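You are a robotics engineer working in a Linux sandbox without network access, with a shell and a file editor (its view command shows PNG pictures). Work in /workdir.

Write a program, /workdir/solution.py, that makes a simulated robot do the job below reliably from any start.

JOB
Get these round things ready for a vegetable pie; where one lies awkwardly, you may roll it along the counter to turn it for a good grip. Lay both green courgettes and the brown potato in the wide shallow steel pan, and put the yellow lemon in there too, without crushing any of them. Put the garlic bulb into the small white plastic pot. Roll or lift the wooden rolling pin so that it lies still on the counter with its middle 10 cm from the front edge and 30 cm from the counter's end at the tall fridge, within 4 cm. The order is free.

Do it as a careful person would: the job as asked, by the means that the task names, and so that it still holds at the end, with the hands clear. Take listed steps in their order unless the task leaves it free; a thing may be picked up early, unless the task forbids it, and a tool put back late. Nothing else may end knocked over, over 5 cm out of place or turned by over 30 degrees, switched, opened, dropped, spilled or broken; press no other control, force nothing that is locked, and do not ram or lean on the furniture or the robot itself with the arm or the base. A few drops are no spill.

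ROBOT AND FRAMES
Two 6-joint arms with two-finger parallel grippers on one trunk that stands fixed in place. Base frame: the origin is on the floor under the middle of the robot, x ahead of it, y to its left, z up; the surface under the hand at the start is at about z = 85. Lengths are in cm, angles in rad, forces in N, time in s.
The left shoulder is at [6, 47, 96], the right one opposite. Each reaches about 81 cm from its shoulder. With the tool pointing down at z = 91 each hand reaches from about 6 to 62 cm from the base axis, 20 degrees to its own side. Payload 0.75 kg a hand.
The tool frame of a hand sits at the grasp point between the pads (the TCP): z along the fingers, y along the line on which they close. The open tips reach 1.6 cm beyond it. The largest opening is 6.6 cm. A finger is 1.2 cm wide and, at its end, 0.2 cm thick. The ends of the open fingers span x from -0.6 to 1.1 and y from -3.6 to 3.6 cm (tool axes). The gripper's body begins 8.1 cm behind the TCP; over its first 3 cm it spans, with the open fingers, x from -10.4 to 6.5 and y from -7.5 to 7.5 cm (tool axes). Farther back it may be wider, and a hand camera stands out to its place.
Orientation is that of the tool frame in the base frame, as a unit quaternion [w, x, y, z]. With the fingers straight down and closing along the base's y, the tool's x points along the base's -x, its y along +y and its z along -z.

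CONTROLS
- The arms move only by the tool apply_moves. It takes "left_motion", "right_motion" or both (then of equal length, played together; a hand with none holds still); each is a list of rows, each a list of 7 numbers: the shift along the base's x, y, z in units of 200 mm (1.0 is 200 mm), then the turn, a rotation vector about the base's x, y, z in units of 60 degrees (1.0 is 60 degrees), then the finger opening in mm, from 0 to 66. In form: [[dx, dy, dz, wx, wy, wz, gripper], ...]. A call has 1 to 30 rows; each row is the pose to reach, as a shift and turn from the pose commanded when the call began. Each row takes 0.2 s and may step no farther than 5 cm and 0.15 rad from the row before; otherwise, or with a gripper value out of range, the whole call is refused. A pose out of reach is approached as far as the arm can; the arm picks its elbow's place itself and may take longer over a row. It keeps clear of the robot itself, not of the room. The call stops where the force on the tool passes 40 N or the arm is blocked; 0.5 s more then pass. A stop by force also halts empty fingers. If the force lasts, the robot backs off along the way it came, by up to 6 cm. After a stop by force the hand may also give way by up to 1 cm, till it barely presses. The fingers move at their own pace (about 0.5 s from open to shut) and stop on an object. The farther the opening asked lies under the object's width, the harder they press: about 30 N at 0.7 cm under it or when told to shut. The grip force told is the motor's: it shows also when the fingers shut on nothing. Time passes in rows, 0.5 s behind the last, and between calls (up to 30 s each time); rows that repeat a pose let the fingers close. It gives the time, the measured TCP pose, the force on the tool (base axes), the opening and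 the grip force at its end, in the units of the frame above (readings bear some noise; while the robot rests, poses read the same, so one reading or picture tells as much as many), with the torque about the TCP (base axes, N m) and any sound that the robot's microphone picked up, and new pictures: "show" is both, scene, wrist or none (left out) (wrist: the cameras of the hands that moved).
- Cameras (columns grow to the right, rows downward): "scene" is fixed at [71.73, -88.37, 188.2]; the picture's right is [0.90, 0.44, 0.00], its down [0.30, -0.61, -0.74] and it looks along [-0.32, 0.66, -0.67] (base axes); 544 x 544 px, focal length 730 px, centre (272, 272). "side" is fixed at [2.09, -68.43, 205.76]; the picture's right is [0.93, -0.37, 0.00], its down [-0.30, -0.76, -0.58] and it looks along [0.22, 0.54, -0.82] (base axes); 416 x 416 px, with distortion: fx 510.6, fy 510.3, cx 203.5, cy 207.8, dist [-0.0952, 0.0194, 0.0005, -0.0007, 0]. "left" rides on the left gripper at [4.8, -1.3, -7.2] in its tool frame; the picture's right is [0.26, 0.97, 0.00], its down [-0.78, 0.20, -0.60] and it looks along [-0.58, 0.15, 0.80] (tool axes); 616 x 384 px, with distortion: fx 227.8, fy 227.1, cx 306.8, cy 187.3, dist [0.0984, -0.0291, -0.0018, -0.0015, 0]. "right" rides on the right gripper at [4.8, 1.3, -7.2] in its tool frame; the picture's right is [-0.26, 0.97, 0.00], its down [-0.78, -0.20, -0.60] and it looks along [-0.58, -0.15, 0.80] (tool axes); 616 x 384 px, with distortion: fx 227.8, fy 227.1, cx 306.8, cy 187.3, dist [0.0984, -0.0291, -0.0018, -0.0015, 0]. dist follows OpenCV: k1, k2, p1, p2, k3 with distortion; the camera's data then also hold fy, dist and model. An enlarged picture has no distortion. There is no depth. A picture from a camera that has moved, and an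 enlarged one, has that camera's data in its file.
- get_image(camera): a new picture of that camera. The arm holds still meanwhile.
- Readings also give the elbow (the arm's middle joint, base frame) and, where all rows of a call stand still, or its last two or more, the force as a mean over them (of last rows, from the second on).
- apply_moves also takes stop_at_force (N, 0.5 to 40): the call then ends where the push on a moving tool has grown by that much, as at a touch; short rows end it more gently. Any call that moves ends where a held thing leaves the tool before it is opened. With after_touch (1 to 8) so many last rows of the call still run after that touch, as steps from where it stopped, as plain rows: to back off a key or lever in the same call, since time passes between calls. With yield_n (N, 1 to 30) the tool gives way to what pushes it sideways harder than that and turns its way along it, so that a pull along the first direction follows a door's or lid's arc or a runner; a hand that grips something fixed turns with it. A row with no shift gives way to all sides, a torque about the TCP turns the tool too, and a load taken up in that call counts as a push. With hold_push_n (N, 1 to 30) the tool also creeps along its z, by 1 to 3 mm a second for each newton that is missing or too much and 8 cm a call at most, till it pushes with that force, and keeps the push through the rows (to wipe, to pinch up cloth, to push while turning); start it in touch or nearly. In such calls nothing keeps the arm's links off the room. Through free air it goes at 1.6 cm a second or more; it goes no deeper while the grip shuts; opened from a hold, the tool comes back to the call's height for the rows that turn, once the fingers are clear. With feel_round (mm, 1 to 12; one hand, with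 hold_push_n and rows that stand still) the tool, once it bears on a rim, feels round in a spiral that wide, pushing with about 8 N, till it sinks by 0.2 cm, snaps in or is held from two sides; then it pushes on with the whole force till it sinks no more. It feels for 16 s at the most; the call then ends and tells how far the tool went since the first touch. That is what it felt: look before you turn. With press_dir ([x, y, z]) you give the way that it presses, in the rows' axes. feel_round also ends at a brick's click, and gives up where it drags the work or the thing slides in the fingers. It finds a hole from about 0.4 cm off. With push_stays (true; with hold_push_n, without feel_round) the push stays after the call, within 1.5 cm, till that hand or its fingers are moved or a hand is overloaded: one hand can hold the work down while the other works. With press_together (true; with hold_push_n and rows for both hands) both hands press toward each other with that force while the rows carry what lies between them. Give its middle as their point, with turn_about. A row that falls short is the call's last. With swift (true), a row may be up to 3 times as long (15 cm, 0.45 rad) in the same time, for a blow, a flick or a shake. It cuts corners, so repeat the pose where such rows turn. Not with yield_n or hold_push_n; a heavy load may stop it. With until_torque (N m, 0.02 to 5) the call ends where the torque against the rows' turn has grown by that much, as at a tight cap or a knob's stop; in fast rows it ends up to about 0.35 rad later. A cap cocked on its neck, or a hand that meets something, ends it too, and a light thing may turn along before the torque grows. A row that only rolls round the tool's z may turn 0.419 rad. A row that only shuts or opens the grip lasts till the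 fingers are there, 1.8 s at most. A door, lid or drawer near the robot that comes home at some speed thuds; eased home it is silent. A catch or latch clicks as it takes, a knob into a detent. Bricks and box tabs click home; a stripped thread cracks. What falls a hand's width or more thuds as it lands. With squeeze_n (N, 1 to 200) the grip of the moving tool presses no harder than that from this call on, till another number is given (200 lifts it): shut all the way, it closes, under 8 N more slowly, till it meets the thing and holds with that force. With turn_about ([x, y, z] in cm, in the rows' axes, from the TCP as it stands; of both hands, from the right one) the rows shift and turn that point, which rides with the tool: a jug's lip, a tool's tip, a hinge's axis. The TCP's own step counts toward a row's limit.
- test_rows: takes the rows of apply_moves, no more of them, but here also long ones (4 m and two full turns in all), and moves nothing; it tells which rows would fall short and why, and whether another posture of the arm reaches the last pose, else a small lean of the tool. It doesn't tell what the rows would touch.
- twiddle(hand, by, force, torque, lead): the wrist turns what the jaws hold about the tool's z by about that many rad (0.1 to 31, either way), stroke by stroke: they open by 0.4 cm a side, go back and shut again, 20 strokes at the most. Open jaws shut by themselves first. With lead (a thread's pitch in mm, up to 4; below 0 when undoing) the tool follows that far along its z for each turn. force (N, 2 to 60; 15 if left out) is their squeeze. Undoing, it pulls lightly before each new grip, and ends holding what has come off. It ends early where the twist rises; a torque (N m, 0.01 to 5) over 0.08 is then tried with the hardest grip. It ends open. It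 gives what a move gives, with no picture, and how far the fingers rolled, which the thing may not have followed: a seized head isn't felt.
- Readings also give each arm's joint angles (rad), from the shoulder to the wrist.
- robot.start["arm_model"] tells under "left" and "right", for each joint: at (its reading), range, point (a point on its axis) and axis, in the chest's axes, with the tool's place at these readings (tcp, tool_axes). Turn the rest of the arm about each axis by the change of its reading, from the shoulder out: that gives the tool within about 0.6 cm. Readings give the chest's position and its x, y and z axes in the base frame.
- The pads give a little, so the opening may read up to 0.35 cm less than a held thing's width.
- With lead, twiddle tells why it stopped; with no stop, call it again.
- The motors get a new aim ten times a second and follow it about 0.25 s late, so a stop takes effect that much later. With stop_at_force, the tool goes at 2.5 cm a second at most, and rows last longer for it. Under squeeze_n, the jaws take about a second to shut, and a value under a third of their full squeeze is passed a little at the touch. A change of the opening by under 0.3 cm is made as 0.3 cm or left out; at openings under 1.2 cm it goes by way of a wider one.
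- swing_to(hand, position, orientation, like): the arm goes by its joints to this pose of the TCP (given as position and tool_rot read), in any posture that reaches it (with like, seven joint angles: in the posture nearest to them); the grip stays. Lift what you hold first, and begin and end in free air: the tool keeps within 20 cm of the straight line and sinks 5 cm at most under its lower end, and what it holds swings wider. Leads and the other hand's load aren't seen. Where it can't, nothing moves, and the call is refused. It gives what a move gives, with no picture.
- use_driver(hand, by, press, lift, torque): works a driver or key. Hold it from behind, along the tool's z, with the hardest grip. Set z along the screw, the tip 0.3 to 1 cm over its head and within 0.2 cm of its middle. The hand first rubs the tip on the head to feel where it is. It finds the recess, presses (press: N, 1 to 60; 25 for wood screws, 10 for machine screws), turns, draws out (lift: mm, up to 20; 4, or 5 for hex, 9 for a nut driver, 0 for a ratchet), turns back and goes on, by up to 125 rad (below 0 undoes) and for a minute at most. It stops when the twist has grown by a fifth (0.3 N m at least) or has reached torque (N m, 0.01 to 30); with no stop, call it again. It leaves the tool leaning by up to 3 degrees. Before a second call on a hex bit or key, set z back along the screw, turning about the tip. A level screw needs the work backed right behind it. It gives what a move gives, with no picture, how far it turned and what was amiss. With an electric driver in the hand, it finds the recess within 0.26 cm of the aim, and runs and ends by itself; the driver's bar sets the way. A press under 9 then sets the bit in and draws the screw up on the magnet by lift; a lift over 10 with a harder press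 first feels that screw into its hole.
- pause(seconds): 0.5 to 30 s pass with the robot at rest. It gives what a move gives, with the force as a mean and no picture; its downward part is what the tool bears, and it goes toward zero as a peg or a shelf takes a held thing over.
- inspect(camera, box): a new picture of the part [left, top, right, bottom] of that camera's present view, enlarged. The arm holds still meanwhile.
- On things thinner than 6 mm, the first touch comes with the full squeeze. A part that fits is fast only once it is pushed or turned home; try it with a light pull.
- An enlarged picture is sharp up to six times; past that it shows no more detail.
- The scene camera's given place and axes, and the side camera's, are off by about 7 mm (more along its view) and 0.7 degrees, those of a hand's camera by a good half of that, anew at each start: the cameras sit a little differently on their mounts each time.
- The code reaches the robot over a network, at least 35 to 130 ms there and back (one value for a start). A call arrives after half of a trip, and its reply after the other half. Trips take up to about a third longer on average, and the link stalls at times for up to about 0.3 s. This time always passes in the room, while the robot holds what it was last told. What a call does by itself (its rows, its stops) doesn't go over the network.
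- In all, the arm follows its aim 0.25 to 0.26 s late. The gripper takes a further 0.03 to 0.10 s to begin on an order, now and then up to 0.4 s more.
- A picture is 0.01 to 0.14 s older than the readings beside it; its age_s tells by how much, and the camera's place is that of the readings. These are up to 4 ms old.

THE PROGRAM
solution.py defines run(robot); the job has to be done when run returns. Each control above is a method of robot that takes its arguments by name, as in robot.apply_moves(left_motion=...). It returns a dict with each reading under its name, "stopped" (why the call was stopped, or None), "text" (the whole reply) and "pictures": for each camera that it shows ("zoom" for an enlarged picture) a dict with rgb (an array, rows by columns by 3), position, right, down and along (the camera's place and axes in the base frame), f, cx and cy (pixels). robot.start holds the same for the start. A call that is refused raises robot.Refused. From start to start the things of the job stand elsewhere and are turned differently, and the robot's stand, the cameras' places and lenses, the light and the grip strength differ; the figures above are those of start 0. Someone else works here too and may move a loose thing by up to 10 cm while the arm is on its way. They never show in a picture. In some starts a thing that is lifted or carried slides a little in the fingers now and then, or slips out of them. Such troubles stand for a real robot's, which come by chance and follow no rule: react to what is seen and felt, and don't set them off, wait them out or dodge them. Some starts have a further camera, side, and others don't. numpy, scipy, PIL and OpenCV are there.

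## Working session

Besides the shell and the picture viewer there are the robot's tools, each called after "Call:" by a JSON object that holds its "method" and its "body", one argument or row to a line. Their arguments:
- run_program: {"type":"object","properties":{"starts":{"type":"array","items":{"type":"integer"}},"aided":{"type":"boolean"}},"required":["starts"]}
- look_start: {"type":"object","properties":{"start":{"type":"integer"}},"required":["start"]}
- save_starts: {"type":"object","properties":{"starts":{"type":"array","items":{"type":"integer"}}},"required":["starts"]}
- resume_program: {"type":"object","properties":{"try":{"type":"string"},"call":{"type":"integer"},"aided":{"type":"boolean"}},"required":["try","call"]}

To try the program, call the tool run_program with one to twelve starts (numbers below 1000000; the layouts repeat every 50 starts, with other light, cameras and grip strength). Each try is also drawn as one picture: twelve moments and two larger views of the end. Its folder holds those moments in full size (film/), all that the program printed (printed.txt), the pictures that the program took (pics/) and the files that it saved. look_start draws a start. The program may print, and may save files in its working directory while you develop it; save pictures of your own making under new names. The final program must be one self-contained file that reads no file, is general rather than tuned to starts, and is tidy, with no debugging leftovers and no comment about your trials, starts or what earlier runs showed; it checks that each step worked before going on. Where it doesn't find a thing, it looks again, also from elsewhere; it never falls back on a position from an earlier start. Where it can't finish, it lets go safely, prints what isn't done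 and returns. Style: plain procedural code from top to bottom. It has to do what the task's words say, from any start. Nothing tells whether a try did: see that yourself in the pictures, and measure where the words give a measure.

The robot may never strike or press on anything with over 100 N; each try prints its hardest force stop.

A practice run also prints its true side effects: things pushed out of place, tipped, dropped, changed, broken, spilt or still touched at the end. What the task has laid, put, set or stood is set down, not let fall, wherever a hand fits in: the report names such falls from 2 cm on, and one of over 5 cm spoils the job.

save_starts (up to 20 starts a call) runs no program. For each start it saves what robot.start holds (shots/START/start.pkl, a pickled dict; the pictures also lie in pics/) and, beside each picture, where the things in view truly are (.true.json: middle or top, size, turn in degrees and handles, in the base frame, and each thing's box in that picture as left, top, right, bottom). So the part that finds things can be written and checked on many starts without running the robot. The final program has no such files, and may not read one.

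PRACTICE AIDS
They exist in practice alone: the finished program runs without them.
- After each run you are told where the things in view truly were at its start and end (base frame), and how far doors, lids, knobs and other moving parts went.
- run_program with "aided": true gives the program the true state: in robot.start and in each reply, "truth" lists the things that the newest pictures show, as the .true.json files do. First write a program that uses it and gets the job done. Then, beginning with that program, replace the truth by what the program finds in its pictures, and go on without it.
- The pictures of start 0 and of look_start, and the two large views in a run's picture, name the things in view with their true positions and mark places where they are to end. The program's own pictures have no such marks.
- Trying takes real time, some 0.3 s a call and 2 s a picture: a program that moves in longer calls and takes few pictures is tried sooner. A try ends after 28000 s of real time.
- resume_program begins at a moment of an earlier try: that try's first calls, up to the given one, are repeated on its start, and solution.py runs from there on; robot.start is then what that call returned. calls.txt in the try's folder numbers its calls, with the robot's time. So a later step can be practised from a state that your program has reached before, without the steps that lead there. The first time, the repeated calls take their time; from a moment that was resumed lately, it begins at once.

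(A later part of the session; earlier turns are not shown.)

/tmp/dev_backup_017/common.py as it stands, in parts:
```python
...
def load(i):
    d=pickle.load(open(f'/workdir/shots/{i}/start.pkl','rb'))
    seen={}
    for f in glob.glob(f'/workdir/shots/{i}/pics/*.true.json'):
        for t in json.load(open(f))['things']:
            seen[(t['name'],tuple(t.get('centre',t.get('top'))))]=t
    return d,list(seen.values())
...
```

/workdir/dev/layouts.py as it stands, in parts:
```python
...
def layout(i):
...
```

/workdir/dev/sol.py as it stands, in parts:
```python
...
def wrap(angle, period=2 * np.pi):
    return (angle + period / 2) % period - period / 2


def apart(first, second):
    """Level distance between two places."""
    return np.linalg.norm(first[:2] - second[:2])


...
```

Call:
{"method": "run_program", "body": {
  "starts": [720,721,722,723,724,727,728,732,733,734,735,736]
}}

```text
start 720: the program ran to its end; ended at 314 s after 171 calls; force stops 0; side effects: none; picture: runs/035_start720/film.png
truly, at the start (base frame, cm): courgette middle [42.8, -24.6, 87.1], turned 178.0 degrees; wide steel pan middle [51.2, 5.9, 88.2], turned 14.0 degrees; courgette middle [43.0, 26.2, 87.1], turned 0.0 degrees; unpeeled potato middle [24.8, 34.8, 87.4], turned 3.0 degrees; garlic middle [40.6, 37.2, 87.1], turned 94.0 degrees; deli pot middle [50.3, 43.4, 88.1], turned 19.0 degrees; lemon middle [26.3, -34.3, 87.6], turned 119.0 degrees; rolling pin middle [28.0, 3.2, 87.6], turned -90.0 degrees; cooled counter top top [61.0, -35.0, 85.0], turned -90.0 degrees; mince portion middle [56.0, -43.0, 88.9], turned -174.0 degrees; mince portion middle [56.0, -53.0, 88.9], turned 67.0 degrees; mince portion middle [56.0, -63.0, 88.9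], turned 56.0 degrees; wiping cloth middle [35.2, -75.1, 85.0], its own corners [[21.3, -64.4, 85.1], [24.2, -88.2, 85.1], [48.2, -85.5, 85.1], [45.4, -61.8, 85.1]], 100% lying open; prep board middle [61.0, -53.0, 85.9], turned -88.0 degrees
truly, at the end (base frame, cm): courgette middle [55.1, 2.2, 87.5], turned -132.0 degrees; wide steel pan middle [51.2, 5.9, 88.2], turned 14.0 degrees; courgette middle [52.5, 8.7, 87.1], turned 42.0 degrees; unpeeled potato middle [42.7, 10.4, 87.8], turned -66.0 degrees; garlic middle [50.2, 43.0, 87.4], turned 42.0 degrees; deli pot middle [50.5, 42.7, 88.1], turned 18.0 degrees; lemon middle [42.7, -2.6, 88.0], turned 13.0 degrees; rolling pin middle [28.9, 30.8, 87.5], turned -98.0 degrees; cooled counter top top [61.0, -35.0, 85.0], turned -90.0 degrees
truly, parts that move: top cold drawer slides from 0 (shut) to 460 (open) mm: 0 at the start, 0 to 0 on the way, 0 at the end
PAN@30 gar:l pot:l sec:l lem:r fir:r rol:l All is in place.

start 721: the program ran to its end; ended at 388 s after 203 calls; force stops 0; side effects: none; picture: runs/035_start721/film.png
truly, at the start (base frame, cm): courgette middle [52.5, -26.9, 87.1], turned -84.0 degrees; wide steel pan middle [62.6, 5.2, 88.2], turned 175.0 degrees; courgette middle [60.3, 28.6, 87.1], turned -2.0 degrees; unpeeled potato middle [32.6, 27.5, 87.4], turned 66.0 degrees; garlic middle [34.7, 45.5, 87.1], turned -159.0 degrees; deli pot middle [46.9, 48.8, 88.1], turned -161.0 degrees; lemon middle [33.8, -29.8, 87.6], turned -35.0 degrees; rolling pin middle [34.5, 1.0, 87.6], turned 91.0 degrees; cooled counter top top [66.0, -40.0, 85.0], turned -90.0 degrees; mince portion middle [61.0, -48.0, 88.9], turned -174.0 degrees; mince portion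 middle [61.0, -58.0, 88.9], turned 67.0 degrees
truly, at the end (base frame, cm): courgette middle [65.0, 8.2, 87.5], turned -36.0 degrees; wide steel pan middle [62.3, 5.1, 88.2], turned 175.0 degrees; courgette middle [60.0, 3.3, 87.1], turned -26.0 degrees; unpeeled potato middle [53.1, 11.6, 87.8], turned -172.0 degrees; garlic middle [47.3, 47.9, 87.4], turned 154.0 degrees; deli pot middle [47.1, 48.5, 88.1], turned -161.0 degrees; lemon middle [53.7, -0.8, 87.9], turned 86.0 degrees; rolling pin middle [35.4, 24.3, 87.6], turned 87.0 degrees; cooled counter top top [66.0, -40.0, 85.0], turned -90.0 degrees
truly, parts that move: top cold drawer slides from 0 (shut) to 460 (open) mm: 0 at the start, 0 to 0 on the way, 0 at the end
PAN@30 gar:l pot:l lem:r sec:l rol:l fir:r fir:l All is in place.

start 722: the program ran to its end; ended at 388 s after 219 calls; force stops 0; side effects: none; picture: runs/035_start722/film.png
truly, at the start (base frame, cm): courgette middle [52.6, -12.0, 87.1], turned 2.0 degrees; wide steel pan middle [53.0, 15.5, 88.2], turned -14.0 degrees; courgette middle [45.6, 41.8, 87.1], turned -178.0 degrees; unpeeled potato middle [28.2, 47.8, 87.4], turned 71.0 degrees; garlic middle [41.6, 48.6, 87.1], turned -16.0 degrees; deli pot middle [52.5, 50.3, 88.1], turned 88.0 degrees; lemon middle [34.5, -22.6, 87.6], turned -25.0 degrees; rolling pin middle [28.0, 16.6, 87.6], turned -90.0 degrees; cooled counter top top [61.0, -40.0, 85.0], turned -90.0 degrees; mince portion middle [56.0, -48.0, 88.9], turned -174.0 degrees; mince portion middle [56.0, -58.0, 88.9], turned 67.0 degrees; mince portion middle [56.0, -68.0, 88.9], turned 56.0 degrees; prep board middle [61.0, -58.0, 85.9], turned -88.0 degrees; mince portion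 middle [66.0, -48.0, 88.9], turned 175.0 degrees
truly, at the end (base frame, cm): courgette middle [61.3, 13.2, 87.1], turned 101.0 degrees; wide steel pan middle [53.0, 15.5, 88.2], turned -14.0 degrees; courgette middle [51.0, 15.7, 87.5], turned 71.0 degrees; unpeeled potato middle [45.5, 21.8, 87.8], turned -8.0 degrees; garlic middle [52.5, 50.6, 87.4], turned -73.0 degrees; deli pot middle [52.4, 50.4, 88.1], turned 88.0 degrees; lemon middle [42.8, 12.7, 88.0], turned 156.0 degrees; rolling pin middle [30.5, 25.1, 87.5], turned -94.0 degrees; cooled counter top top [61.0, -40.0, 85.0], turned -90.0 degrees
truly, parts that move: top cold drawer slides from 0 (shut) to 460 (open) mm: 0 at the start, 0 to 0 on the way, 0 at the end
PAN@30 gar:l pot:l sec:l lem:r lem:l fir:r fir:l rol:l All is in place.

start 723: the program ran to its end; ended at 372 s after 193 calls; force stops 0; side effects: none; picture: runs/035_start723/film.png
truly, at the start (base frame, cm): courgette middle [38.3, -30.1, 87.1], turned 85.0 degrees; wide steel pan middle [51.3, -1.2, 88.2], turned 175.0 degrees; courgette middle [43.0, 21.0, 87.1], turned 0.0 degrees; unpeeled potato middle [24.1, 39.8, 87.4], turned -146.0 degrees; garlic middle [42.3, 45.6, 87.1], turned 138.0 degrees; deli pot middle [44.7, 30.0, 88.1], turned -103.0 degrees; lemon middle [23.8, -42.7, 87.6], turned 72.0 degrees; rolling pin middle [28.0, -2.0, 87.6], turned -90.0 degrees; cooled counter top top [61.0, -35.0, 85.0], turned -90.0 degrees
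truly, at the end (base frame, cm): courgette middle [51.8, -3.4, 87.1], turned 135.0 degrees; wide steel pan middle [50.5, -0.7, 88.2], turned 174.0 degrees; courgette middle [55.1, 0.0, 87.5], turned -50.0 degrees; unpeeled potato middle [41.7, 5.9, 87.8], turned -117.0 degrees; garlic middle [44.2, 30.7, 87.4], turned 53.0 degrees; deli pot middle [44.7, 30.2, 88.1], turned -104.0 degrees; lemon middle [41.2, -6.0, 87.9], turned 83.0 degrees; rolling pin middle [29.8, 30.0, 87.6], turned -89.0 degrees; cooled counter top top [61.0, -35.0, 85.0], turned -90.0 degrees
truly, parts that move: top cold drawer slides from 0 (shut) to 460 (open) mm: 0 at the start, 0 to 0 on the way, 0 at the end
PAN@30 gar:l lem:r pot:l fir:l OFF@124 sec:l FAIL@124 SEARCH second courgette@137 sec:r rol:l PAN@193 All is in place.

start 724: the program ran to its end; ended at 297 s after 174 calls; force stops 0; side effects: none; picture: runs/035_start724/film.png
truly, at the start (base frame, cm): courgette middle [48.8, -33.4, 87.1], turned 177.0 degrees; wide steel pan middle [49.7, -9.4, 88.2], turned 101.0 degrees; courgette middle [52.7, 18.5, 87.1], turned -7.0 degrees; unpeeled potato middle [28.9, 25.5, 87.4], turned 124.0 degrees; garlic middle [51.0, 27.8, 87.1], turned 94.0 degrees; deli pot middle [46.4, 35.7, 88.1], turned 96.0 degrees; lemon middle [31.1, -44.2, 87.6], turned 2.0 degrees; rolling pin middle [29.0, -5.7, 87.6], turned 92.0 degrees; cooled counter top top [66.0, -40.0, 85.0], turned -90.0 degrees
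truly, at the end (base frame, cm): courgette middle [51.3, -16.7, 87.5], turned -150.0 degrees; wide steel pan middle [49.7, -9.4, 88.2], turned 101.0 degrees; courgette middle [46.4, -5.7, 87.5], turned -32.0 degrees; unpeeled potato middle [50.7, -0.9, 87.8], turned 113.0 degrees; garlic middle [45.5, 35.0, 87.4], turned 138.0 degrees; deli pot middle [46.0, 35.3, 88.1], turned 92.0 degrees; lemon middle [44.9, -11.8, 88.0], turned 42.0 degrees; rolling pin middle [34.9, 25.8, 87.6], turned 79.0 degrees; cooled counter top top [66.0, -40.0, 85.0], turned -90.0 degrees
truly, parts that move: top cold drawer slides from 0 (shut) to 460 (open) mm: 0 at the start, 0 to 0 on the way, 0 at the end
PAN@30 gar:l lem:r fir:r sec:l pot:l rol:l All is in place.

start 727: the program ran to its end; ended at 364 s after 205 calls; force stops 0; side effects: none; picture: runs/035_start727/film.png
truly, at the start (base frame, cm): courgette middle [45.0, -31.6, 87.1], turned 113.0 degrees; wide steel pan middle [58.3, -5.9, 88.2], turned 2.0 degrees; courgette middle [52.2, 16.5, 87.1], turned -180.0 degrees; unpeeled potato middle [29.5, 33.1, 87.4], turned 144.0 degrees; garlic middle [39.0, 21.8, 87.1], turned -88.0 degrees; deli pot middle [54.6, 27.3, 88.1], turned -66.0 degrees; lemon middle [31.4, -49.6, 87.6], turned -164.0 degrees; rolling pin middle [30.3, -9.5, 87.6], turned 89.0 degrees; cooled counter top top [66.0, -35.0, 85.0], turned -90.0 degrees
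truly, at the end (base frame, cm): courgette middle [55.6, -3.7, 87.5], turned 18.0 degrees; wide steel pan middle [58.0, -5.8, 88.2], turned 2.0 degrees; courgette middle [63.0, -8.9, 87.5], turned 51.0 degrees; unpeeled potato middle [49.6, 0.4, 87.8], turned 103.0 degrees; garlic middle [54.8, 28.1, 87.4], turned -67.0 degrees; deli pot middle [54.5, 27.5, 88.1], turned -65.0 degrees; lemon middle [49.1, -12.6, 87.9], turned -174.0 degrees; rolling pin middle [34.0, 31.1, 87.5], turned -123.0 degrees; cooled counter top top [66.0, -35.0, 85.0], turned -90.0 degrees
truly, parts that move: top cold drawer slides from 0 (shut) to 460 (open) mm: 0 at the start, 0 to 0 on the way, 0 at the end
PAN@30 gar:l lem:r fir:r pot:l rol:l sec:l sec:r All is in place.

start 728: the program ran to its end; ended at 310 s after 177 calls; force stops 0; side effects: none; picture: runs/035_start728/film.png
truly, at the start (base frame, cm): courgette middle [55.7, -27.8, 87.1], turned 19.0 degrees; wide steel pan middle [52.2, 2.4, 88.2], turned 163.0 degrees; courgette middle [43.0, 25.8, 87.1], turned 0.0 degrees; unpeeled potato middle [28.6, 30.9, 87.4], turned 87.0 degrees; garlic middle [49.5, 33.8, 87.1], turned -122.0 degrees; deli pot middle [62.9, 32.7, 88.1], turned 67.0 degrees; lemon middle [37.2, -35.0, 87.6], turned -91.0 degrees; rolling pin middle [28.0, 2.8, 87.6], turned -90.0 degrees; cooled counter top top [61.0, -35.0, 85.0], turned -90.0 degrees; wiping cloth middle [35.2, -75.1, 85.0], its own corners [[21.3, -64.4, 85.1], [24.2, -88.2, 85.1], [48.2, -85.5, 85.1], [45.3, -61.8, 85.1]], 100% lying open; mince portion middle [56.0, -63.0, 88.9], turned 56.0 degrees; mince portion middle [56.0, -53.0, 88.9], turned 67.0 degrees; prep board middle [61.0, -53.0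, 85.9], turned -88.0 degrees; mince portion middle [56.0, -43.0, 88.9], turned -174.0 degrees; mince portion middle [66.0, -53.0, 88.9], turned -101.0 degrees; burger press ram middle [69.0, -89.0, 105.8], slid to -0.0 (shut 0.0, open 9.7)
truly, at the end (base frame, cm): courgette middle [52.1, -1.6, 87.5], turned 13.0 degrees; wide steel pan middle [52.1, 2.4, 88.2], turned 162.0 degrees; courgette middle [55.0, 5.2, 87.5], turned 15.0 degrees; unpeeled potato middle [46.9, 10.7, 87.8], turned -129.0 degrees; garlic middle [64.1, 33.2, 87.5], turned -45.0 degrees; deli pot middle [63.0, 33.2, 88.1], turned 66.0 degrees; lemon middle [41.0, 1.7, 87.9], turned 160.0 degrees; rolling pin middle [30.2, 30.0, 87.6], turned -86.0 degrees; cooled counter top top [61.0, -35.0, 85.0], turned -90.0 degrees
truly, parts that move: burger press ram slides from 0 (shut) to 97 (open) mm: -0 at the start, -0 to -0 on the way, -0 at the end; top cold drawer slides from 0 (shut) to 460 (open) mm: 0 at the start, 0 to 0 on the way, 0 at the end
PAN@30 gar:l pot:l lem:r fir:r sec:l rol:l All is in place.

start 732: the program ran to its end; ended at 425 s after 229 calls; force stops 0; side effects: none; picture: runs/035_start732/film.png
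truly, at the start (base frame, cm): courgette middle [62.6, -24.1, 87.1], turned -141.0 degrees; wide steel pan middle [61.2, 7.0, 88.2], turned -10.0 degrees; courgette middle [53.4, 30.7, 87.1], turned 172.0 degrees; unpeeled potato middle [34.9, 30.4, 87.4], turned 103.0 degrees; garlic middle [51.8, 50.2, 87.1], turned 87.0 degrees; deli pot middle [67.8, 41.9, 88.1], turned 27.0 degrees; lemon middle [36.9, -30.9, 87.6], turned -64.0 degrees; rolling pin middle [36.9, 2.6, 87.6], turned -95.0 degrees; cooled counter top top [71.0, -40.0, 85.0], turned -90.0 degrees; wiping cloth middle [45.2, -80.1, 85.0], its own corners [[31.3, -69.4, 85.1], [34.2, -93.2, 85.1], [58.2, -90.5, 85.1], [55.3, -66.8, 85.1]], 100% lying open; mince portion middle [66.0, -68.0, 88.9], turned 56.0 degrees; mince portion middle [66.0, -58.0, 88.9], turned 67.0 degrees; mince portion middle [66.0, -48.0, 88.9], turned -174.0 degrees; prep board middle [71.0, -58.0, 85.9], turned -88.0 degrees; mince portion middle [76.0, -58.0, 88.9], turned -101.0 degrees
truly, at the end (base frame, cm): courgette middle [56.4, -1.8, 87.1], turned -10.0 degrees; wide steel pan middle [61.2, 7.0, 88.2], turned -10.0 degrees; courgette middle [59.2, 13.6, 87.5], turned 175.0 degrees; unpeeled potato middle [51.7, 8.2, 87.8], turned -179.0 degrees; garlic middle [67.9, 43.4, 87.4], turned 0.0 degrees; deli pot middle [67.4, 43.1, 88.1], turned 33.0 degrees; lemon middle [63.1, 6.7, 88.0], turned 104.0 degrees; rolling pin middle [38.9, 25.7, 87.5], turned -84.0 degrees; cooled counter top top [71.0, -40.0, 85.0], turned -90.0 degrees
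truly, parts that move: top cold drawer slides from 0 (shut) to 460 (open) mm: 0 at the start, 0 to 0 on the way, 0 at the end
PAN@30 gar:l pot:l sec:l rol:l lem:r lem:l fir:r fir:l All is in place.

start 733: the program ran to its end; ended at 410 s after 224 calls; force stops 0; side effects: none; picture: runs/035_start733/film.png
truly, at the start (base frame, cm): courgette middle [61.0, -18.9, 87.1], turned -164.0 degrees; wide steel pan middle [62.3, 8.8, 88.2], turned -85.0 degrees; courgette middle [55.1, 30.0, 87.1], turned 0.0 degrees; unpeeled potato middle [30.8, 46.2, 87.4], turned -31.0 degrees; garlic middle [61.9, 39.8, 87.1], turned 107.0 degrees; deli pot middle [57.6, 50.9, 88.1], turned -127.0 degrees; lemon middle [32.3, -23.5, 87.6], turned -13.0 degrees; rolling pin middle [31.3, 7.2, 87.6], turned 71.0 degrees; cooled counter top top [66.0, -35.0, 85.0], turned -90.0 degrees; wiping cloth middle [40.2, -75.1, 85.0], its own corners [[26.3, -64.4, 85.1], [29.2, -88.2, 85.1], [53.2, -85.5, 85.1], [50.3, -61.8, 85.1]], 100% lying open; mince portion middle [61.0, -63.0, 88.9], turned 56.0 degrees; mince portion middle [61.0, -53.0, 88.9], turned 67.0 degrees; mince portion middle [61.0, -43.0, 88.9], turned -174.0 degrees; prep board middle [66.0, -53.0, 85.9], turned -88.0 degrees; mince portion middle [71.0, -53.0, 88.9], turned -101.0 degrees; mince portion middle [71.0, -43.0, 88.9], turned 175.0 degrees
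truly, at the end (base frame, cm): courgette middle [59.4, 1.9, 87.1], turned -39.0 degrees; wide steel pan middle [62.3, 8.8, 88.2], turned -85.0 degrees; courgette middle [61.0, 8.8, 87.5], turned -26.0 degrees; unpeeled potato middle [57.7, 17.0, 87.8], turned -74.0 degrees; garlic middle [56.9, 50.6, 87.4], turned 104.0 degrees; deli pot middle [57.6, 50.9, 88.1], turned -128.0 degrees; lemon middle [66.3, 15.1, 87.9], turned 157.0 degrees; rolling pin middle [36.0, 29.9, 87.5], turned 87.0 degrees; cooled counter top top [66.0, -35.0, 85.0], turned -90.0 degrees
truly, parts that move: top cold drawer slides from 0 (shut) to 460 (open) mm: 0 at the start, 0 to 0 on the way, 0 at the end
PAN@30 gar:l pot:l sec:l lem:r lem:l fir:r fir:l rol:l All is in place.

start 734: the program ran to its end; ended at 310 s after 174 calls; force stops 0; side effects: none; picture: runs/035_start734/film.png
truly, at the start (base frame, cm): courgette middle [42.3, -24.5, 87.1], turned -87.0 degrees; wide steel pan middle [53.0, 3.4, 88.2], turned -90.0 degrees; courgette middle [50.8, 25.7, 87.1], turned -16.0 degrees; unpeeled potato middle [29.1, 35.5, 87.4], turned 16.0 degrees; garlic middle [40.2, 40.0, 87.1], turned 133.0 degrees; deli pot middle [61.2, 38.8, 88.1], turned 50.0 degrees; lemon middle [34.1, -33.3, 87.6], turned -110.0 degrees; rolling pin middle [33.0, 3.4, 87.6], turned -90.0 degrees; cooled counter top top [66.0, -45.0, 85.0], turned -90.0 degrees
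truly, at the end (base frame, cm): courgette middle [55.1, -0.3, 87.5], turned -120.0 degrees; wide steel pan middle [53.0, 3.4, 88.2], turned -90.0 degrees; courgette middle [53.0, 12.2, 87.5], turned 0.0 degrees; unpeeled potato middle [49.3, 5.1, 87.8], turned -48.0 degrees; garlic middle [61.0, 38.5, 87.5], turned 89.0 degrees; deli pot middle [60.8, 38.3, 88.1], turned 58.0 degrees; lemon middle [46.3, -3.5, 87.9], turned 179.0 degrees; rolling pin middle [34.5, 20.1, 87.5], turned -100.0 degrees; cooled counter top top [66.0, -45.0, 85.0], turned -90.0 degrees
truly, parts that move: top cold drawer slides from 0 (shut) to 460 (open) mm: 0 at the start, 0 to 0 on the way, 0 at the end
PAN@32 gar:l pot:l lem:r fir:l sec:r rol:l All is in place.

start 735: the program ran to its end; ended at 327 s after 179 calls; force stops 0; side effects: none; picture: runs/035_start735/film.png
truly, at the start (base frame, cm): courgette middle [51.5, -28.6, 87.1], turned -34.0 degrees; wide steel pan middle [59.2, -0.5, 88.2], turned 1.0 degrees; courgette middle [53.0, 20.8, 87.1], turned 0.0 degrees; unpeeled potato middle [47.2, 32.7, 87.4], turned -30.0 degrees; garlic middle [37.4, 38.2, 87.1], turned 113.0 degrees; deli pot middle [61.7, 41.8, 88.1], turned 111.0 degrees; lemon middle [37.8, -42.0, 87.6], turned -58.0 degrees; rolling pin middle [38.0, -2.2, 87.6], turned -90.0 degrees; cooled counter top top [71.0, -40.0, 85.0], turned -90.0 degrees
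truly, at the end (base frame, cm): courgette middle [59.8, -5.5, 87.1], turned -14.0 degrees; wide steel pan middle [59.2, -0.5, 88.2], turned 1.0 degrees; courgette middle [60.5, 2.7, 87.5], turned -28.0 degrees; unpeeled potato middle [49.7, 3.3, 87.8], turned 10.0 degrees; garlic middle [61.9, 40.1, 87.4], turned 133.0 degrees; deli pot middle [61.1, 40.7, 88.1], turned 117.0 degrees; lemon middle [48.9, -6.7, 87.9], turned 7.0 degrees; rolling pin middle [41.1, 25.6, 87.5], turned -104.0 degrees; cooled counter top top [71.0, -40.0, 85.0], turned -90.0 degrees
truly, parts that move: top cold drawer slides from 0 (shut) to 460 (open) mm: 0 at the start, 0 to 0 on the way, 0 at the end
PAN@30 SEARCH garlic@32 gar:l pot:l lem:r sec:l fir:r rol:l All is in place.

start 736: the program ran to its end; ended at 389 s after 222 calls; force stops 0; side effects: none; picture: runs/035_start736/film.png
truly, at the start (base frame, cm): courgette middle [51.3, -23.7, 87.1], turned 109.0 degrees; wide steel pan middle [57.3, 13.4, 88.2], turned -96.0 degrees; courgette middle [49.5, 38.3, 87.1], turned -176.0 degrees; unpeeled potato middle [28.9, 47.6, 87.4], turned 1.0 degrees; garlic middle [38.8, 52.4, 87.1], turned 28.0 degrees; deli pot middle [60.8, 49.5, 88.1], turned -112.0 degrees; lemon middle [28.9, -14.7, 87.6], turned -128.0 degrees; rolling pin middle [32.6, 10.8, 87.6], turned 83.0 degrees; cooled counter top top [66.0, -40.0, 85.0], turned -90.0 degrees; mince portion middle [61.0, -48.0, 88.9], turned -174.0 degrees; mince portion middle [61.0, -58.0, 88.9], turned 67.0 degrees
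truly, at the end (base frame, cm): courgette middle [56.7, 5.4, 87.5], turned 160.0 degrees; wide steel pan middle [57.3, 13.4, 88.2], turned -96.0 degrees; courgette middle [58.7, 21.9, 87.5], turned 177.0 degrees; unpeeled potato middle [52.5, 16.3, 87.8], turned 35.0 degrees; garlic middle [61.7, 49.0, 87.5], turned -3.0 degrees; deli pot middle [60.6, 48.5, 88.1], turned -109.0 degrees; lemon middle [62.5, 13.6, 88.0], turned -15.0 degrees; rolling pin middle [35.8, 24.9, 87.5], turned 90.0 degrees; cooled counter top top [66.0, -40.0, 85.0], turned -90.0 degrees
truly, parts that move: top cold drawer slides from 0 (shut) to 460 (open) mm: 0 at the start, 0 to 0 on the way, 0 at the end
PAN@30 gar:l pot:l sec:l lem:r lem:l fir:r fir:l rol:l All is in place.
```

```bash
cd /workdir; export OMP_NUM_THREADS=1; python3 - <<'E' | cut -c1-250
import pickle,numpy as np
np.set_printoptions(precision=1,suppress=True)
L=pickle.load(open('runs/035_start723/log.pkl','rb'))
for i in range(28,len(L)):
    for n in L[i].get('notes',[]):
        if n['f']=='best_fit' and ('courg' in n['args'][0] or n['args'][0]=='pan' and i>100): print(i,L[i]['call'],n['args'][0],round(n['result'][0],2),n['result'][1])
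        elif n['f']=='do_transfer': print(i,'TRANSFER',n['kw']['name'],n['kw']['hand'],n['kw']['grasp'][:3],n['kw']['spot'],round(n['kw']['cost'],1),n['result'])
E
```

```text
30 apply_moves first courgette 0.75 [42.9 21.6 87.1 -0. ]
30 apply_moves second courgette 0.5 [62.6 50.5 87.1  1.7]
48 TRANSFER garlic left [42.3 46.7 87.6] [44.5 30.8 91.1 -0. ] 0.0 True
50 get_image first courgette 0.89 [42.9 21.6 87.1 -0. ]
50 get_image second courgette 0.63 [62.7 50.5 87.1  1.7]
70 TRANSFER lemon right [ 24.  -42.   87.5] [43.  -6.7 88.   4.6] 0.9 True
73 get_image first courgette 0.89 [42.9 21.6 87.1 -0. ]
73 get_image second courgette 0.62 [62.6 50.4 87.1  1.7]
92 TRANSFER potato left [24.5 40.5 87.4] [42.   6.8 87.8  4.1] 1.8 True
95 get_image first courgette 0.88 [42.9 21.6 87.1 -0. ]
95 get_image second courgette 0.62 [62.7 50.6 87.1  1.7]
96 apply_moves first courgette 1.04 [42.9 22.9 87.1  0. ]
98 get_image first courgette 0.8 [43.2 21.4 87.1  0. ]
98 get_image first courgette 0.96 [42.9 22.2 87.1  3.2]
108 get_image pan 0.56 [49.   0.1 91.5  3. ]
118 apply_moves first courgette 0.95 [54.5  1.5 87.5  5.4]
118 TRANSFER first courgette left [43.  21.6 87.5] [54.5  1.5 87.5  5.4] 3.8 True
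122 get_image pan 0.58 [51.3 -0.4 91.5  1.6]
122 get_image first courgette 1.0 [55.2  0.5 87.5  2.3]
122 get_image second courgette 0.63 [62.7 50.6 87.1  1.7]
124 apply_moves second courgette 0.0 [62.5 54.7 87.1  1.9]
124 TRANSFER second courgette left [62.6 50.5 87.7] [50.4 -4.4 87.5  2.4] 4.7 False
127 get_image pan 0.59 [51.3 -0.7 91.5  1.6]
127 get_image first courgette 1.01 [55.2  0.5 87.5  2.3]
127 get_image second courgette 0.41 [62.2 54.6 87.1  1.6]
128 apply_moves second courgette 0 None
129 apply_moves second courgette 0 None
130 apply_moves second courgette 0.0 [46.2 10.3 87.5  3.1]
131 apply_moves second courgette 0 None
133 apply_moves second courgette 0.63 [ 39.1 -30.9  87.1   1.4]
134 apply_moves second courgette 0 None
135 apply_moves second courgette 0.0 [ 59.7 -10.2  87.5   3. ]
136 apply_moves second courgette 0.81 [ 38.1 -30.8  87.1   1.4]
138 apply_moves second courgette 1.04 [ 38.5 -30.8  87.1   1.4]
140 get_image second courgette 0.41 [ 38.4 -29.4  87.1   1.5]
140 get_image second courgette 1.05 [ 38.3 -30.8  87.1   1.4]
149 get_image pan 0.51 [51.2 -2.8 91.5  1.5]
159 apply_moves second courgette 0.78 [52.1 -4.  87.5  2.3]
159 TRANSFER second courgette right [ 38.2 -30.5  87.4] [51.3 -4.7 87.5  2.4] 2.1 True
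162 get_image pan 0.54 [51.3 -0.3 91.5  1.6]
162 get_image first courgette 0.94 [55.2  0.3 87.5  2.3]
162 get_image second courgette 0.87 [51.1 -2.4 87.5  2.4]
174 get_image pan 0.49 [38.9  0.7 91.5 -0.1]
184 TRANSFER rolling pin left [28.4 -1.6 87.5] [30.2 30.1 87.6  1.6] 0.3 True
187 get_image pan 0.53 [51.5 -0.3 91.5  1.6]
187 get_image first courgette 0.94 [55.2  0.3 87.5  2.3]
187 get_image second courgette 0.89 [51.1 -2.3 87.5  2.4]
189 get_image pan 0.48 [51.7 -0.2 91.5  1.6]
193 apply_moves first courgette 0.93 [55.1  0.4 87.5  2.3]
193 apply_moves second courgette 0.9 [51.  -2.3 87.5  2.4]
```

View /workdir/runs/035_start723/film.png

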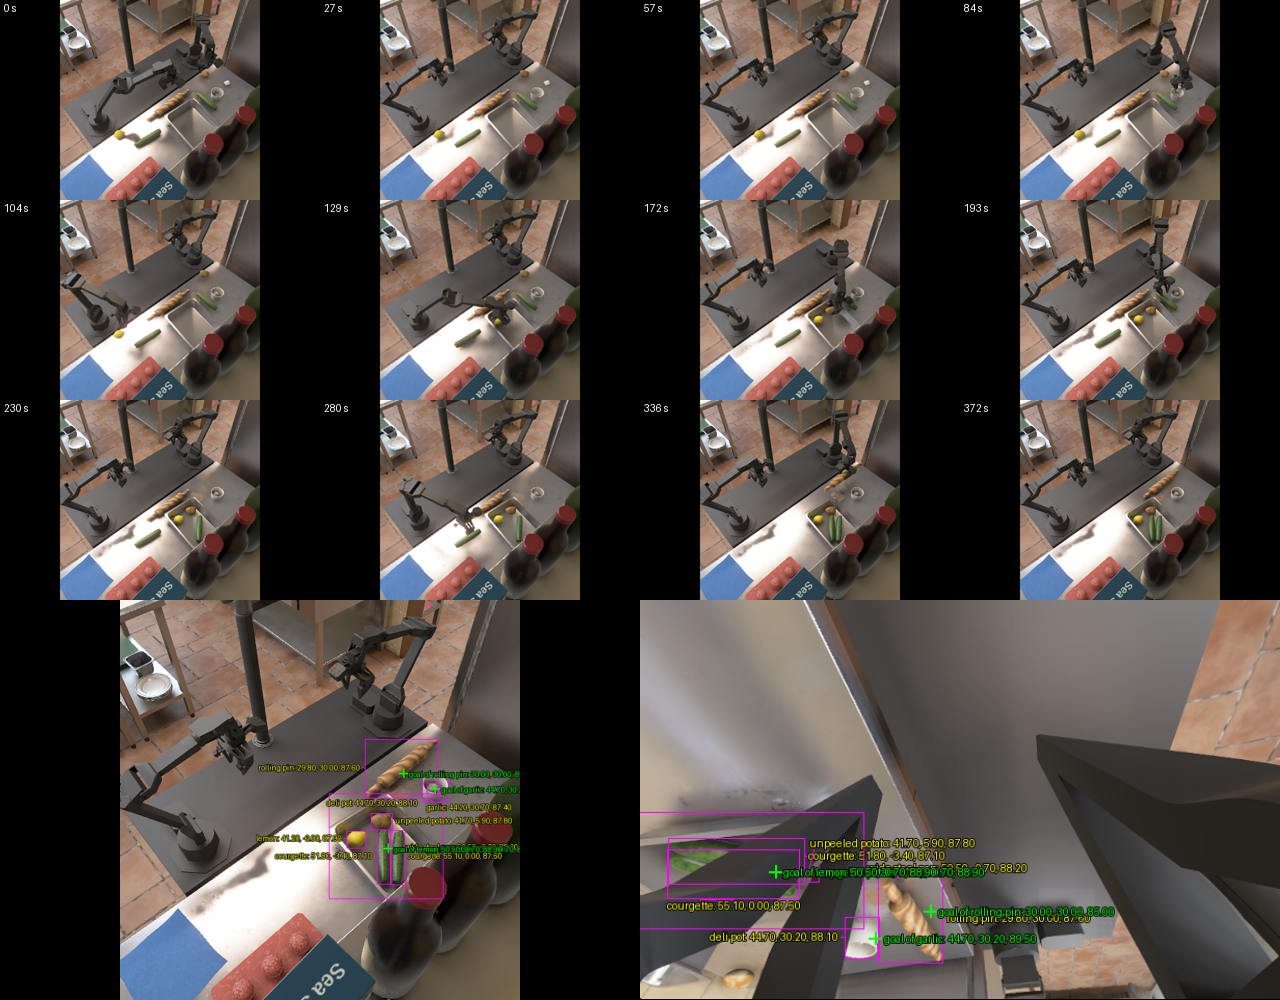

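```bash
cd /workdir/dev; export OMP_NUM_THREADS=1; cat > t_panyaw.py <<'E'
from layouts import *
for f in sorted(glob.glob('/workdir/runs/0[23]*/log.pkl')):
    try: L=pickle.load(open(f,'rb'))
    except Exception: continue
    th,c=layout(int(f.split('start')[1].split('/')[0])%50)
    seq=[]
    for i,r in enumerate(L):
        for n in r.get('notes',[]):
            if n['f']=='survey' and 'pan' in n['things']:
                p=n['things']['pan']; seq.append((i,S.apart(p,th['pan']),np.degrees(S.wrap(p[3]-th['pan'][3],np.pi))))
    if seq and (max(s[1] for s in seq)>1.8 or max(abs(s[2]) for s in seq)>6): print(f[14:-8],' '.join(f'{i}:{d:.1f}/{a:.0f}' for i,d,a in seq))
E
python3 t_panyaw.py | cut -c1-200; sed -n 1,250p p_2_find.py
```

```text
020_start317 30:0.5/-0 33:0.4/-0 58:0.4/-0 79:0.4/0 103:0.2/0 124:2.1/2 148:2.6/2 151:2.5/2 175:2.5/2 200:2.6/2 221:2.3/3 223:2.3/3
021_start353 30:0.4/0 40:0.4/-0 62:0.4/0 86:0.3/-0 98:0.3/-0 119:2.1/2 129:2.1/2 153:2.2/2 166:2.1/2 193:2.1/2 216:2.1/2 218:2.1/3
022_start358 30:0.4/1 49:0.3/1 72:0.3/1 108:7.6/6 141:7.6/6 175:7.8/5 200:7.6/6 201:7.6/6 203:7.6/5
023_start356 35:0.7/-0 54:0.7/0 73:0.7/-0 94:0.8/0 121:0.7/0 146:0.7/0 171:0.7/-0 195:0.7/0 222:0.7/0 246:0.7/0 271:0.7/0 296:0.7/0 321:0.9/-0 345:0.5/3 369:0.7/3 394:0.9/4 418:1.5/4 446:0.4/8
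024_start365 31:1.5/-0 51:1.6/0 72:1.7/0 96:1.8/0 125:1.8/-0 151:1.8/1 180:1.8/-0 207:1.8/-0 231:1.6/-1 233:1.7/-1
032_start43 30:0.8/-3 53:0.8/-3 56:0.9/-3 80:0.8/-3 107:1.3/0 129:1.3/-0 158:1.3/11 182:1.3/5 206:1.1/1 228:1.3/-1 251:1.7/-2 280:1.3/-0 304:1.1/5 306:1.7/-0
035_start723 30:0.2/-2 50:0.3/-2 73:1.1/-1 95:2.3/-1 122:0.8/-84 137:0.5/-84 162:0.9/-84 187:0.9/-83 193:1.6/-1


# ---------------------------------------------------------------- finding things in a picture

def make_view(picture, covered=None):
    """The picture with its colours balanced, its edges, and a mask of what the robot covers."""
    rgb = cv2.GaussianBlur(picture["rgb"].astype(np.float32) / 255, (0, 0), 0.8)
    hsv = cv2.cvtColor(rgb, cv2.COLOR_RGB2HSV)
    covered = np.zeros(rgb.shape[:2], np.uint8) if covered is None else covered
    neutral = (hsv[..., 1] < 0.3) & (hsv[..., 2] > 0.2) & (hsv[..., 2] < 0.9) & (covered == 0)
    grey = np.median(rgb[neutral], 0) if neutral.any() else np.full(3, 0.5)
    balanced = (rgb * (grey.mean() / grey) ** np.clip((1 - rgb) / 0.15, 0, 1)).astype(np.float32)
    lab = cv2.cvtColor(np.clip(balanced, 0, 1), cv2.COLOR_RGB2Lab)
    gradient = (cv2.Sobel(lab, -1, 1, 0) + 1j * cv2.Sobel(lab, -1, 0, 1)) / 4
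    slope = np.linalg.norm(gradient, axis=2).astype(np.float32)
    lie = (gradient ** 2).sum(2) / (slope ** 2 + 1e-6)
    covered = cv2.copyMakeBorder(covered[3:-3, 3:-3], 3, 3, 3, 3, cv2.BORDER_CONSTANT, value=1)
    return {**picture, "hsv": cv2.cvtColor(balanced, cv2.COLOR_RGB2HSV), "lab": lab, "grey": grey.mean(),
            "edges": np.maximum(slope - cv2.blur(slope, (7, 7)) * 0.8, 0), "lie": np.dstack([lie.real, lie.imag]),
            "free": 1 - covered.astype(np.float32)}


def colour_mask(view, kind):
    """How well each pixel suits the kind's colour, from 0 to 1."""
    hue, saturation, value = np.moveaxis(view["hsv"], 2, 0)
    if KINDS[kind]["hue"] is None:
        lightest = {"pan": 0.3, "pot": 0.8, "garlic": 1.2}[kind] * view["grey"]
        return (np.clip((0.3 - saturation) / 0.08, 0, 1) * np.clip(value / lightest, 0, 1) ** 2).astype(np.float32)
    low, high = KINDS[kind]["hue"]
    return (np.clip(np.minimum(hue - low, high - hue) / 4 + 0.5, 0, 1)
            * np.clip((saturation - KINDS[kind]["saturation"]) / 0.1 + 0.5, 0, 1)).astype(np.float32)


def profile(kind, count):
    """Rows (place on the axis, radius, direction) that go round a long thing."""
    radius = KINDS[kind]["radius"]
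    if kind == "courgette":
        places = np.linspace(-8.3, 8.3, count // 3)
        radii = radius - 0.4 * (places / 8.3) ** 2
        ends = [(8.5, 1.65, turn) for turn in np.linspace(-1, 1, count // 6)]
    else:
        places = np.r_[np.linspace(-11.5, 11.5, count // 3), -18.5, -16, 16, 18.5]
        radii = np.where(np.abs(places) < 12.5, radius, 1.15)
        ends = [(19.3, 1.1, turn) for turn in (-0.4, 0, 0.4)] + [(11.2, 2.6, turn) for turn in (-0.8, 0.8)]
    one_side = np.vstack([np.c_[places, radii, np.full(len(places), np.pi / 2)], ends])
    return np.vstack([one_side, one_side * [-1, 1, 1] + [0, 0, np.pi]])


def rims(kind, count):
    """Rows (x, y, z, outward direction) along the edges of a vessel, from the middle of its rim."""
    if kind == "pot":
        turn = np.linspace(0, 2 * np.pi, count, endpoint=False)
        return np.vstack([np.c_[radius * heading(turn[::skip])[:, :2], 0 * turn[::skip] + z, turn[::skip]]
                          for radius, z, skip in ((POT_RADIUS, 0, 1), (3.4, TOP - POT_RIM, 3))])
    rows = []
    for length, width, z, share in ((16.25, 13.25, 0, 10), (15.15, 12.1, 0, 10), (14, 11, 0.4 + TOP - PAN_RIM, 20)):
        for along in np.linspace(-0.8, 0.8, count // share):
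            rows += [(length, along * width, z, 0), (-length, along * width, z, np.pi),
                     (along * length, width, z, np.pi / 2), (along * length, -width, z, -np.pi / 2)]
    return np.array(rows)


def outline(kind, spots, eye, count):
    """Points on the outline of a thing at each of the spots, seen from eye, their outward directions and radii."""
    middle, yaw = spots[..., None, :3], spots[..., None, 3]
    if kind in VESSELS:
        x, y, z, turn = rims(kind, count).T
        points = middle + x[:, None] * heading(yaw) + y[:, None] * heading(yaw + np.pi / 2) + z[:, None] * UP
        return points, unit(np.cross(points - eye, heading(yaw + turn + np.pi / 2))), 1.0
    if kind in LONG:
        place, radius, turn = profile(kind, count).T[..., None]
        core = middle + place * heading(yaw)
        across = unit(np.cross(heading(yaw), core - eye))
        normals = np.cos(turn) * unit(np.cross(core - eye, across)) + np.sin(turn) * across
        return core + radius * normals, normals, radius
    size = np.array([KINDS[kind][name] for name in ("half", "radius", "height")])
    axes = np.concatenate([heading(yaw), heading(yaw + np.pi / 2), 0 * middle + UP], -2)
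    toward = (eye - middle) @ axes.swapaxes(-1, -2) / size
    nearness = 1 / np.maximum((toward ** 2).sum(-1, keepdims=True), 1.1)
    turn, across = np.linspace(0, 2 * np.pi, count, endpoint=False)[:, None], unit(np.cross(toward, [1, 0.01, 0]))
    circle = np.cos(turn) * across + np.sin(turn) * unit(np.cross(toward, across))
    ball = nearness * toward + np.sqrt(1 - nearness) * circle
    return middle + (ball * size) @ axes, unit((ball / size) @ axes), size[2]


def visible(view, points, pan):
    """1 for points that are in the picture and hidden by neither the robot nor the pan."""
    seen = sample(view["free"], project(view, points))
    if pan is None:
        return seen
    ray = view["position"] - points
    at_rim = points + ray * np.maximum(PAN_RIM - points[..., 2:], 0) / np.maximum(ray[..., 2:], 1)
    return seen * (np.sign(pan_distance(pan, points)) * pan_distance(pan, at_rim) > 0.9)


def edge_frames(view, points, normals):
    """For outline points, how an edge along the outline would lie in the picture, in the form of view["lie"]."""
    across, down = np.moveaxis(unit(project(view, points + 0.1 * normals) - project(view, points)), -1, 0)
    return np.stack([across ** 2 - down ** 2, 2 * across * down], -1)


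def likely_spots(view, kind, mask, box, pan):
    """The most promising distinct spots for a thing within box (x from, x to, y from, y to)."""
    half, radius = KINDS[kind]["half"], KINDS[kind]["radius"]
    step = 1.5 if kind == "pan" else 0.7 if half == radius else 1.0
    places = grid(np.arange(box[0], box[1], step), np.arange(box[2], box[3], step))
    places = np.c_[places, resting_height(kind, places, pan)]
    pixels = project(view, places)
    within = ((pixels > 0) & (pixels < mask.shape[::-1])).all(1)
    if not within.any():
        return []
    scale = view["f"] / np.median(np.linalg.norm(places[within] - view["position"], axis=1))

    def spread(image, cm):
        return cv2.dilate(image, cv2.getStructuringElement(cv2.MORPH_ELLIPSE, (2 * int(cm * scale + 0.5) + 1,) * 2))

    coloured = KINDS[kind]["hue"] is not None
    core = cv2.blur(mask, (int(scale) + 1,) * 2)
    places = places[within & (sample(spread(core, 2) if coloured else core, pixels) > 0.5 * (kind not in VESSELS))]
    yaws = [0.0] if half == radius else np.linspace(0, np.pi, 4 if half < 5 else 24, endpoint=False)
    strength = np.clip(3 * view["edges"] / KINDS[kind]["contrast"], 0, 1)
    blur = 0.35 * step * scale
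    edges = cv2.GaussianBlur((strength[..., None] * view["lie"]).astype(np.float32), (0, 0), blur) * max(blur, 1)
    spots, scores = np.zeros((0, 4)), np.zeros(0)
    for yaw in yaws:
        tried = np.c_[places, np.full(len(places), yaw)]
        points, normals, radii = outline(kind, tried, view["position"], 60 if kind == "pan" else 24)
        evidence = np.minimum((sample(edges, project(view, points)) * edge_frames(view, points, normals)).sum(-1), 1)
        if coloured:
            evidence = (evidence / 2 + sample(mask, project(view, points - 0.4 * radii * normals))
                        - sample(mask, project(view, points + normals)) / 2)
        seen = visible(view, points, pan)
        spots = np.vstack([spots, tried])
        scores = np.r_[scores, (evidence * seen).sum(-1) / np.maximum(seen.sum(-1), 0.6 * seen.shape[-1])]
    chosen = []
    while len(chosen) < (8 if coloured else 20) and scores.size and scores.max() > 0.05:
        chosen.append(spots[scores.argmax()])
        scores[np.linalg.norm(spots[:, :2] - chosen[-1][:2], axis=1) < 2.1] = 0
    return chosen


def lengthwise_shift(view, kind, mask, spot, pan):
    """How far a long thing has to be shifted along its length to end where its colour does."""
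    half, shifts = KINDS[kind]["half"], np.arange(-4, 4.1, 0.25)
    along = np.arange(-half - 7, half + 7, 0.25)
    core = spot[:3] + along[:, None] * heading(spot[3])
    across = np.cross(heading(spot[3]), unit(core - view["position"]))
    colour = np.max([sample(mask, project(view, core + side * unit(across))) for side in (-0.6, 0, 0.6)], 0)
    reach = half + 1.2 * (1 / np.maximum(np.linalg.norm(across, axis=1), 0.3) - 1)
    covers = np.abs(along - shifts[:, None]) < reach
    return shifts[(covers @ ((colour - 0.5) * visible(view, core, pan)) - 0.3 * np.abs(shifts)).argmax()]


def fit_outline(view, kind, mask, spot, pan):
    """Moves a spot till the thing's outline lies on edges in the picture. Gives (score from 0 to 1, spot)."""
    spot, slack, swell = spot.copy(), KINDS[kind]["slack"], 0.0
    pitch = max(0.08, 0.6 * np.linalg.norm(spot[:3] - view["position"]) / view["f"])
    offsets = pitch * np.arange(-int(1.5 / pitch) - 5, int(1.5 / pitch) + 6)
    for width in (1.2, 0.9, 0.7, 0.7, 1.5 * slack, 1.5 * slack, 1.5 * slack):
        points, normals, radii = outline(kind, spot, view["position"], 60)
        points = points + swell * normals
        pixels = project(view, points[:, None] + offsets[:, None] * normals[:, None])
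        lab, colour = sample(view["lab"], pixels), sample(mask, pixels)
        change = np.linalg.norm(lab[:, 4:] - lab[:, :-4], axis=2)
        sharpness = np.maximum(change[:, 3:-3] - np.minimum(change[:, :-6], change[:, 6:]), 0)
        aligned = (sample(view["lie"], pixels[:, 5:-5]) * edge_frames(view, points, normals)[:, None]).sum(-1)
        suits = colour[:, 1:-9] * (1 - 0.6 * colour[:, 9:-1] * (KINDS[kind]["hue"] is not None))
        suits = (0.2 + 0.8 * suits) * np.clip(0.15 + 1.1 * aligned, 0, 1)
        strength = sharpness / KINDS[kind]["contrast"]
        best = (np.sqrt(strength) * suits * np.exp(-0.5 * (offsets[5:-5] / width) ** 2)).argmax(1)
        miss = offsets[5:-5][best]
        seen = visible(view, points, pan)
        weight = seen * (np.minimum(strength, 1) * suits)[np.arange(len(best)), best]
        slopes = np.c_[normals[:, :2], (np.cross(UP, points - spot[:3]) * normals).sum(1), np.ones(len(points))]
        weighted = slopes.T * weight / (1 + (miss / width) ** 2)
        stiffness = np.diag([0.2, 0.2, 0.2, 1000 if kind in VESSELS else 3])
        step = np.linalg.solve(weighted @ slopes + stiffness, weighted @ miss - stiffness[3] * swell)
        spot[[0, 1, 3]] += step[:3]
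        spot[2], swell = resting_height(kind, spot[:2], pan), swell + step[3]
        if kind in LONG and width == 0.9:
            spot[:3] += lengthwise_shift(view, kind, mask, spot, pan) * heading(spot[3])
    score = (weight * np.exp(-0.5 * (miss / slack) ** 2)).sum() / max(seen.sum(), 0.6 * len(seen))
    if kind not in VESSELS:
        inner = np.vstack([points - share * radii * normals for share in (0.3, 0.6, 0.9)])
        shown, pixels = visible(view, inner, pan) + 1e-6, project(view, inner)
        lightness = np.average(sample(view["hsv"], pixels)[:, 2], weights=shown) / view["grey"]
        darkest, lightest = KINDS[kind]["lightness"]
        score *= np.average(sample(mask, pixels), weights=shown)
        score *= np.clip(1 + min(lightness - darkest, lightest - lightness) / 0.4, 0.45, 1)
    return score * (0.8 + 0.2 * seen.mean()), spot


def without(view, known):
    """The view with all masked out that the known (kind, spot) things cover."""
    solids = [points + 0.3 * normals for points, normals, _ in
              (outline(kind, spot, view["position"], 40) for kind, spot in known)
              if ((points - view["position"]) @ view["along"]).min() > 1]
    return {**view, "free": view["free"] * (1 - painted(view, solids))}


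def sightings(view, kind, box, pan=None, known=(), guesses=()):
    """The (score, spot) fits of a thing within box, best first; the known things hide what they cover."""
    view = without(view, [thing for thing in known if thing[0] != "pan"])
    mask = colour_mask(view, kind) * view["free"]
    fits = [fit_outline(view, kind, mask, spot, pan) for spot in [*guesses, *likely_spots(view, kind, mask, box, pan)]]
    return sorted((fit for fit in fits if box[0] < fit[1][0] < box[1] and box[2] < fit[1][1] < box[3]),
                  key=lambda fit: -fit[0])


def edge_strengths(view, depths, span, across, along):
    """How clear an edge shows on the counter at each of the depths, in the direction across, over a span along."""
    pixels = project(view, depths[:, None, None] * heading(across) + span[:, None] * heading(along) + TOP * UP)
    lab = sample(view["lab"], pixels)
    change = np.linalg.norm(lab[4:] - lab[:-4], axis=2)
    sharpness = change[3:-3] - np.minimum(change[:-6], change[6:])
    seen = sample(view["free"], pixels[5:-5])
    clarity = np.interp(sharpness, [0, 8, 60], [0, 1, 1.1])
    return np.pad((clarity * seen).sum(1) / np.maximum(seen.sum(1), len(span) / 3), 5)


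def strong_peaks(strengths, share):
    return [i for i, strength in enumerate(strengths)
            if strength > max(0.35, share * strengths.max()) and strength >= strengths[i - 4:i + 5].max()]


def find_front(view, known):
    """The distance and the yaw of the counter's front edge, the last long edge before the known things; or None."""
    view, yaws = without(view, known), np.radians(np.arange(-4, 4.1, 0.5))
    depths = np.arange(12, max(min(spot[0] for _, spot in known) + 2, 20), 0.2)
    strengths = np.array([edge_strengths(view, depths, np.arange(-70, 50, 0.5), yaw, yaw + np.pi / 2) for yaw in yaws])
    yaw = yaws[strengths.max(1).argmax()]
    peaks = strong_peaks(strengths[np.abs(yaws - yaw) < 0.01].max(0), 0.7)
    return (depths[peaks[-1]], yaw) if peaks else None


def find_end(view, known, front, yaw):
    """The distance of the counter's end, a long edge left of the known things where the front edge stops; or None."""
    leftmost = max(outline(kind, spot, view["position"], 40)[0][:, 1].max() for kind, spot in known)
    view, depths = without(view, known), leftmost + np.arange(-4, 50, 0.25)
    strengths = np.array([edge_strengths(view, depths, front + np.arange(1, 45, 0.5), turn + np.pi / 2, turn)
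                          for turn in yaw + np.radians([-0.5, 0, 0.5])]).max(0)
    scores = {}
    for peak in strong_peaks(strengths, 0.6):
        beyond = depths[peak] + np.arange(3, 15, 0.5)
        goes_on = edge_strengths(view, front + np.arange(-1.6, 1.7, 0.2), beyond, yaw, yaw + np.pi / 2).max()
        scores[depths[peak]] = strengths[peak] - 0.7 * goes_on
    return max((depth for depth in scores if scores[depth] > 0.15), key=scores.get, default=None)
```

```bash
cd /workdir/dev; export OMP_NUM_THREADS=1; cat > t_panscore.py <<'E'
from layouts import *
rows=[]
for f in sorted(glob.glob('/workdir/runs/0[23]*/log.pkl')):
    try: L=pickle.load(open(f,'rb'))
    except Exception: continue
    if f[14:17] in ('020','021','023','024') or '358' in f: continue
    th,c=layout(int(f.split('start')[1].split('/')[0])%50)
    for i,r in enumerate(L):
        for n in r.get('notes',[]):
            if n['f']=='best_fit' and n['args'][0]=='pan' and n['result'][1] is not None and 'pan' in n['before']:
                s,p=n['result']; rows.append((s,S.apart(p,th['pan']),abs(np.degrees(S.wrap(p[3]-th['pan'][3],np.pi))),S.apart(n['before']['pan'],th['pan']),len(n['args'])))
R=np.array(rows)
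for lo in np.arange(0.3,1.1,0.1):
    A=R[(R[:,0]>=lo)&(R[:,0]<lo+0.1)]
    if len(A): print(f'{lo:.1f} n={len(A)} err med {np.median(A[:,1]):.1f} p90 {np.percentile(A[:,1],90):.1f} max {A[:,1].max():.1f}; yaw p90 {np.percentile(A[:,2],90):.0f} max {A[:,2].max():.0f}; before med {np.median(A[:,3]):.1f}')
E
python3 t_panscore.py
```

```text
0.3 n=1 err med 2.4 p90 2.4 max 2.4; yaw p90 88 max 88; before med 1.3
0.4 n=14 err med 0.6 p90 8.8 max 12.5; yaw p90 60 max 86; before med 0.5
0.5 n=29 err med 0.7 p90 1.5 max 2.6; yaw p90 84 max 90; before med 0.6
0.6 n=102 err med 0.5 p90 1.2 max 2.3; yaw p90 2 max 84; before med 0.5
0.7 n=461 err med 0.6 p90 1.0 max 1.7; yaw p90 1 max 3; before med 0.6
0.8 n=355 err med 0.4 p90 0.7 max 1.3; yaw p90 1 max 2; before med 0.4
0.9 n=27 err med 0.4 p90 0.6 max 0.7; yaw p90 1 max 1; before med 0.4
```

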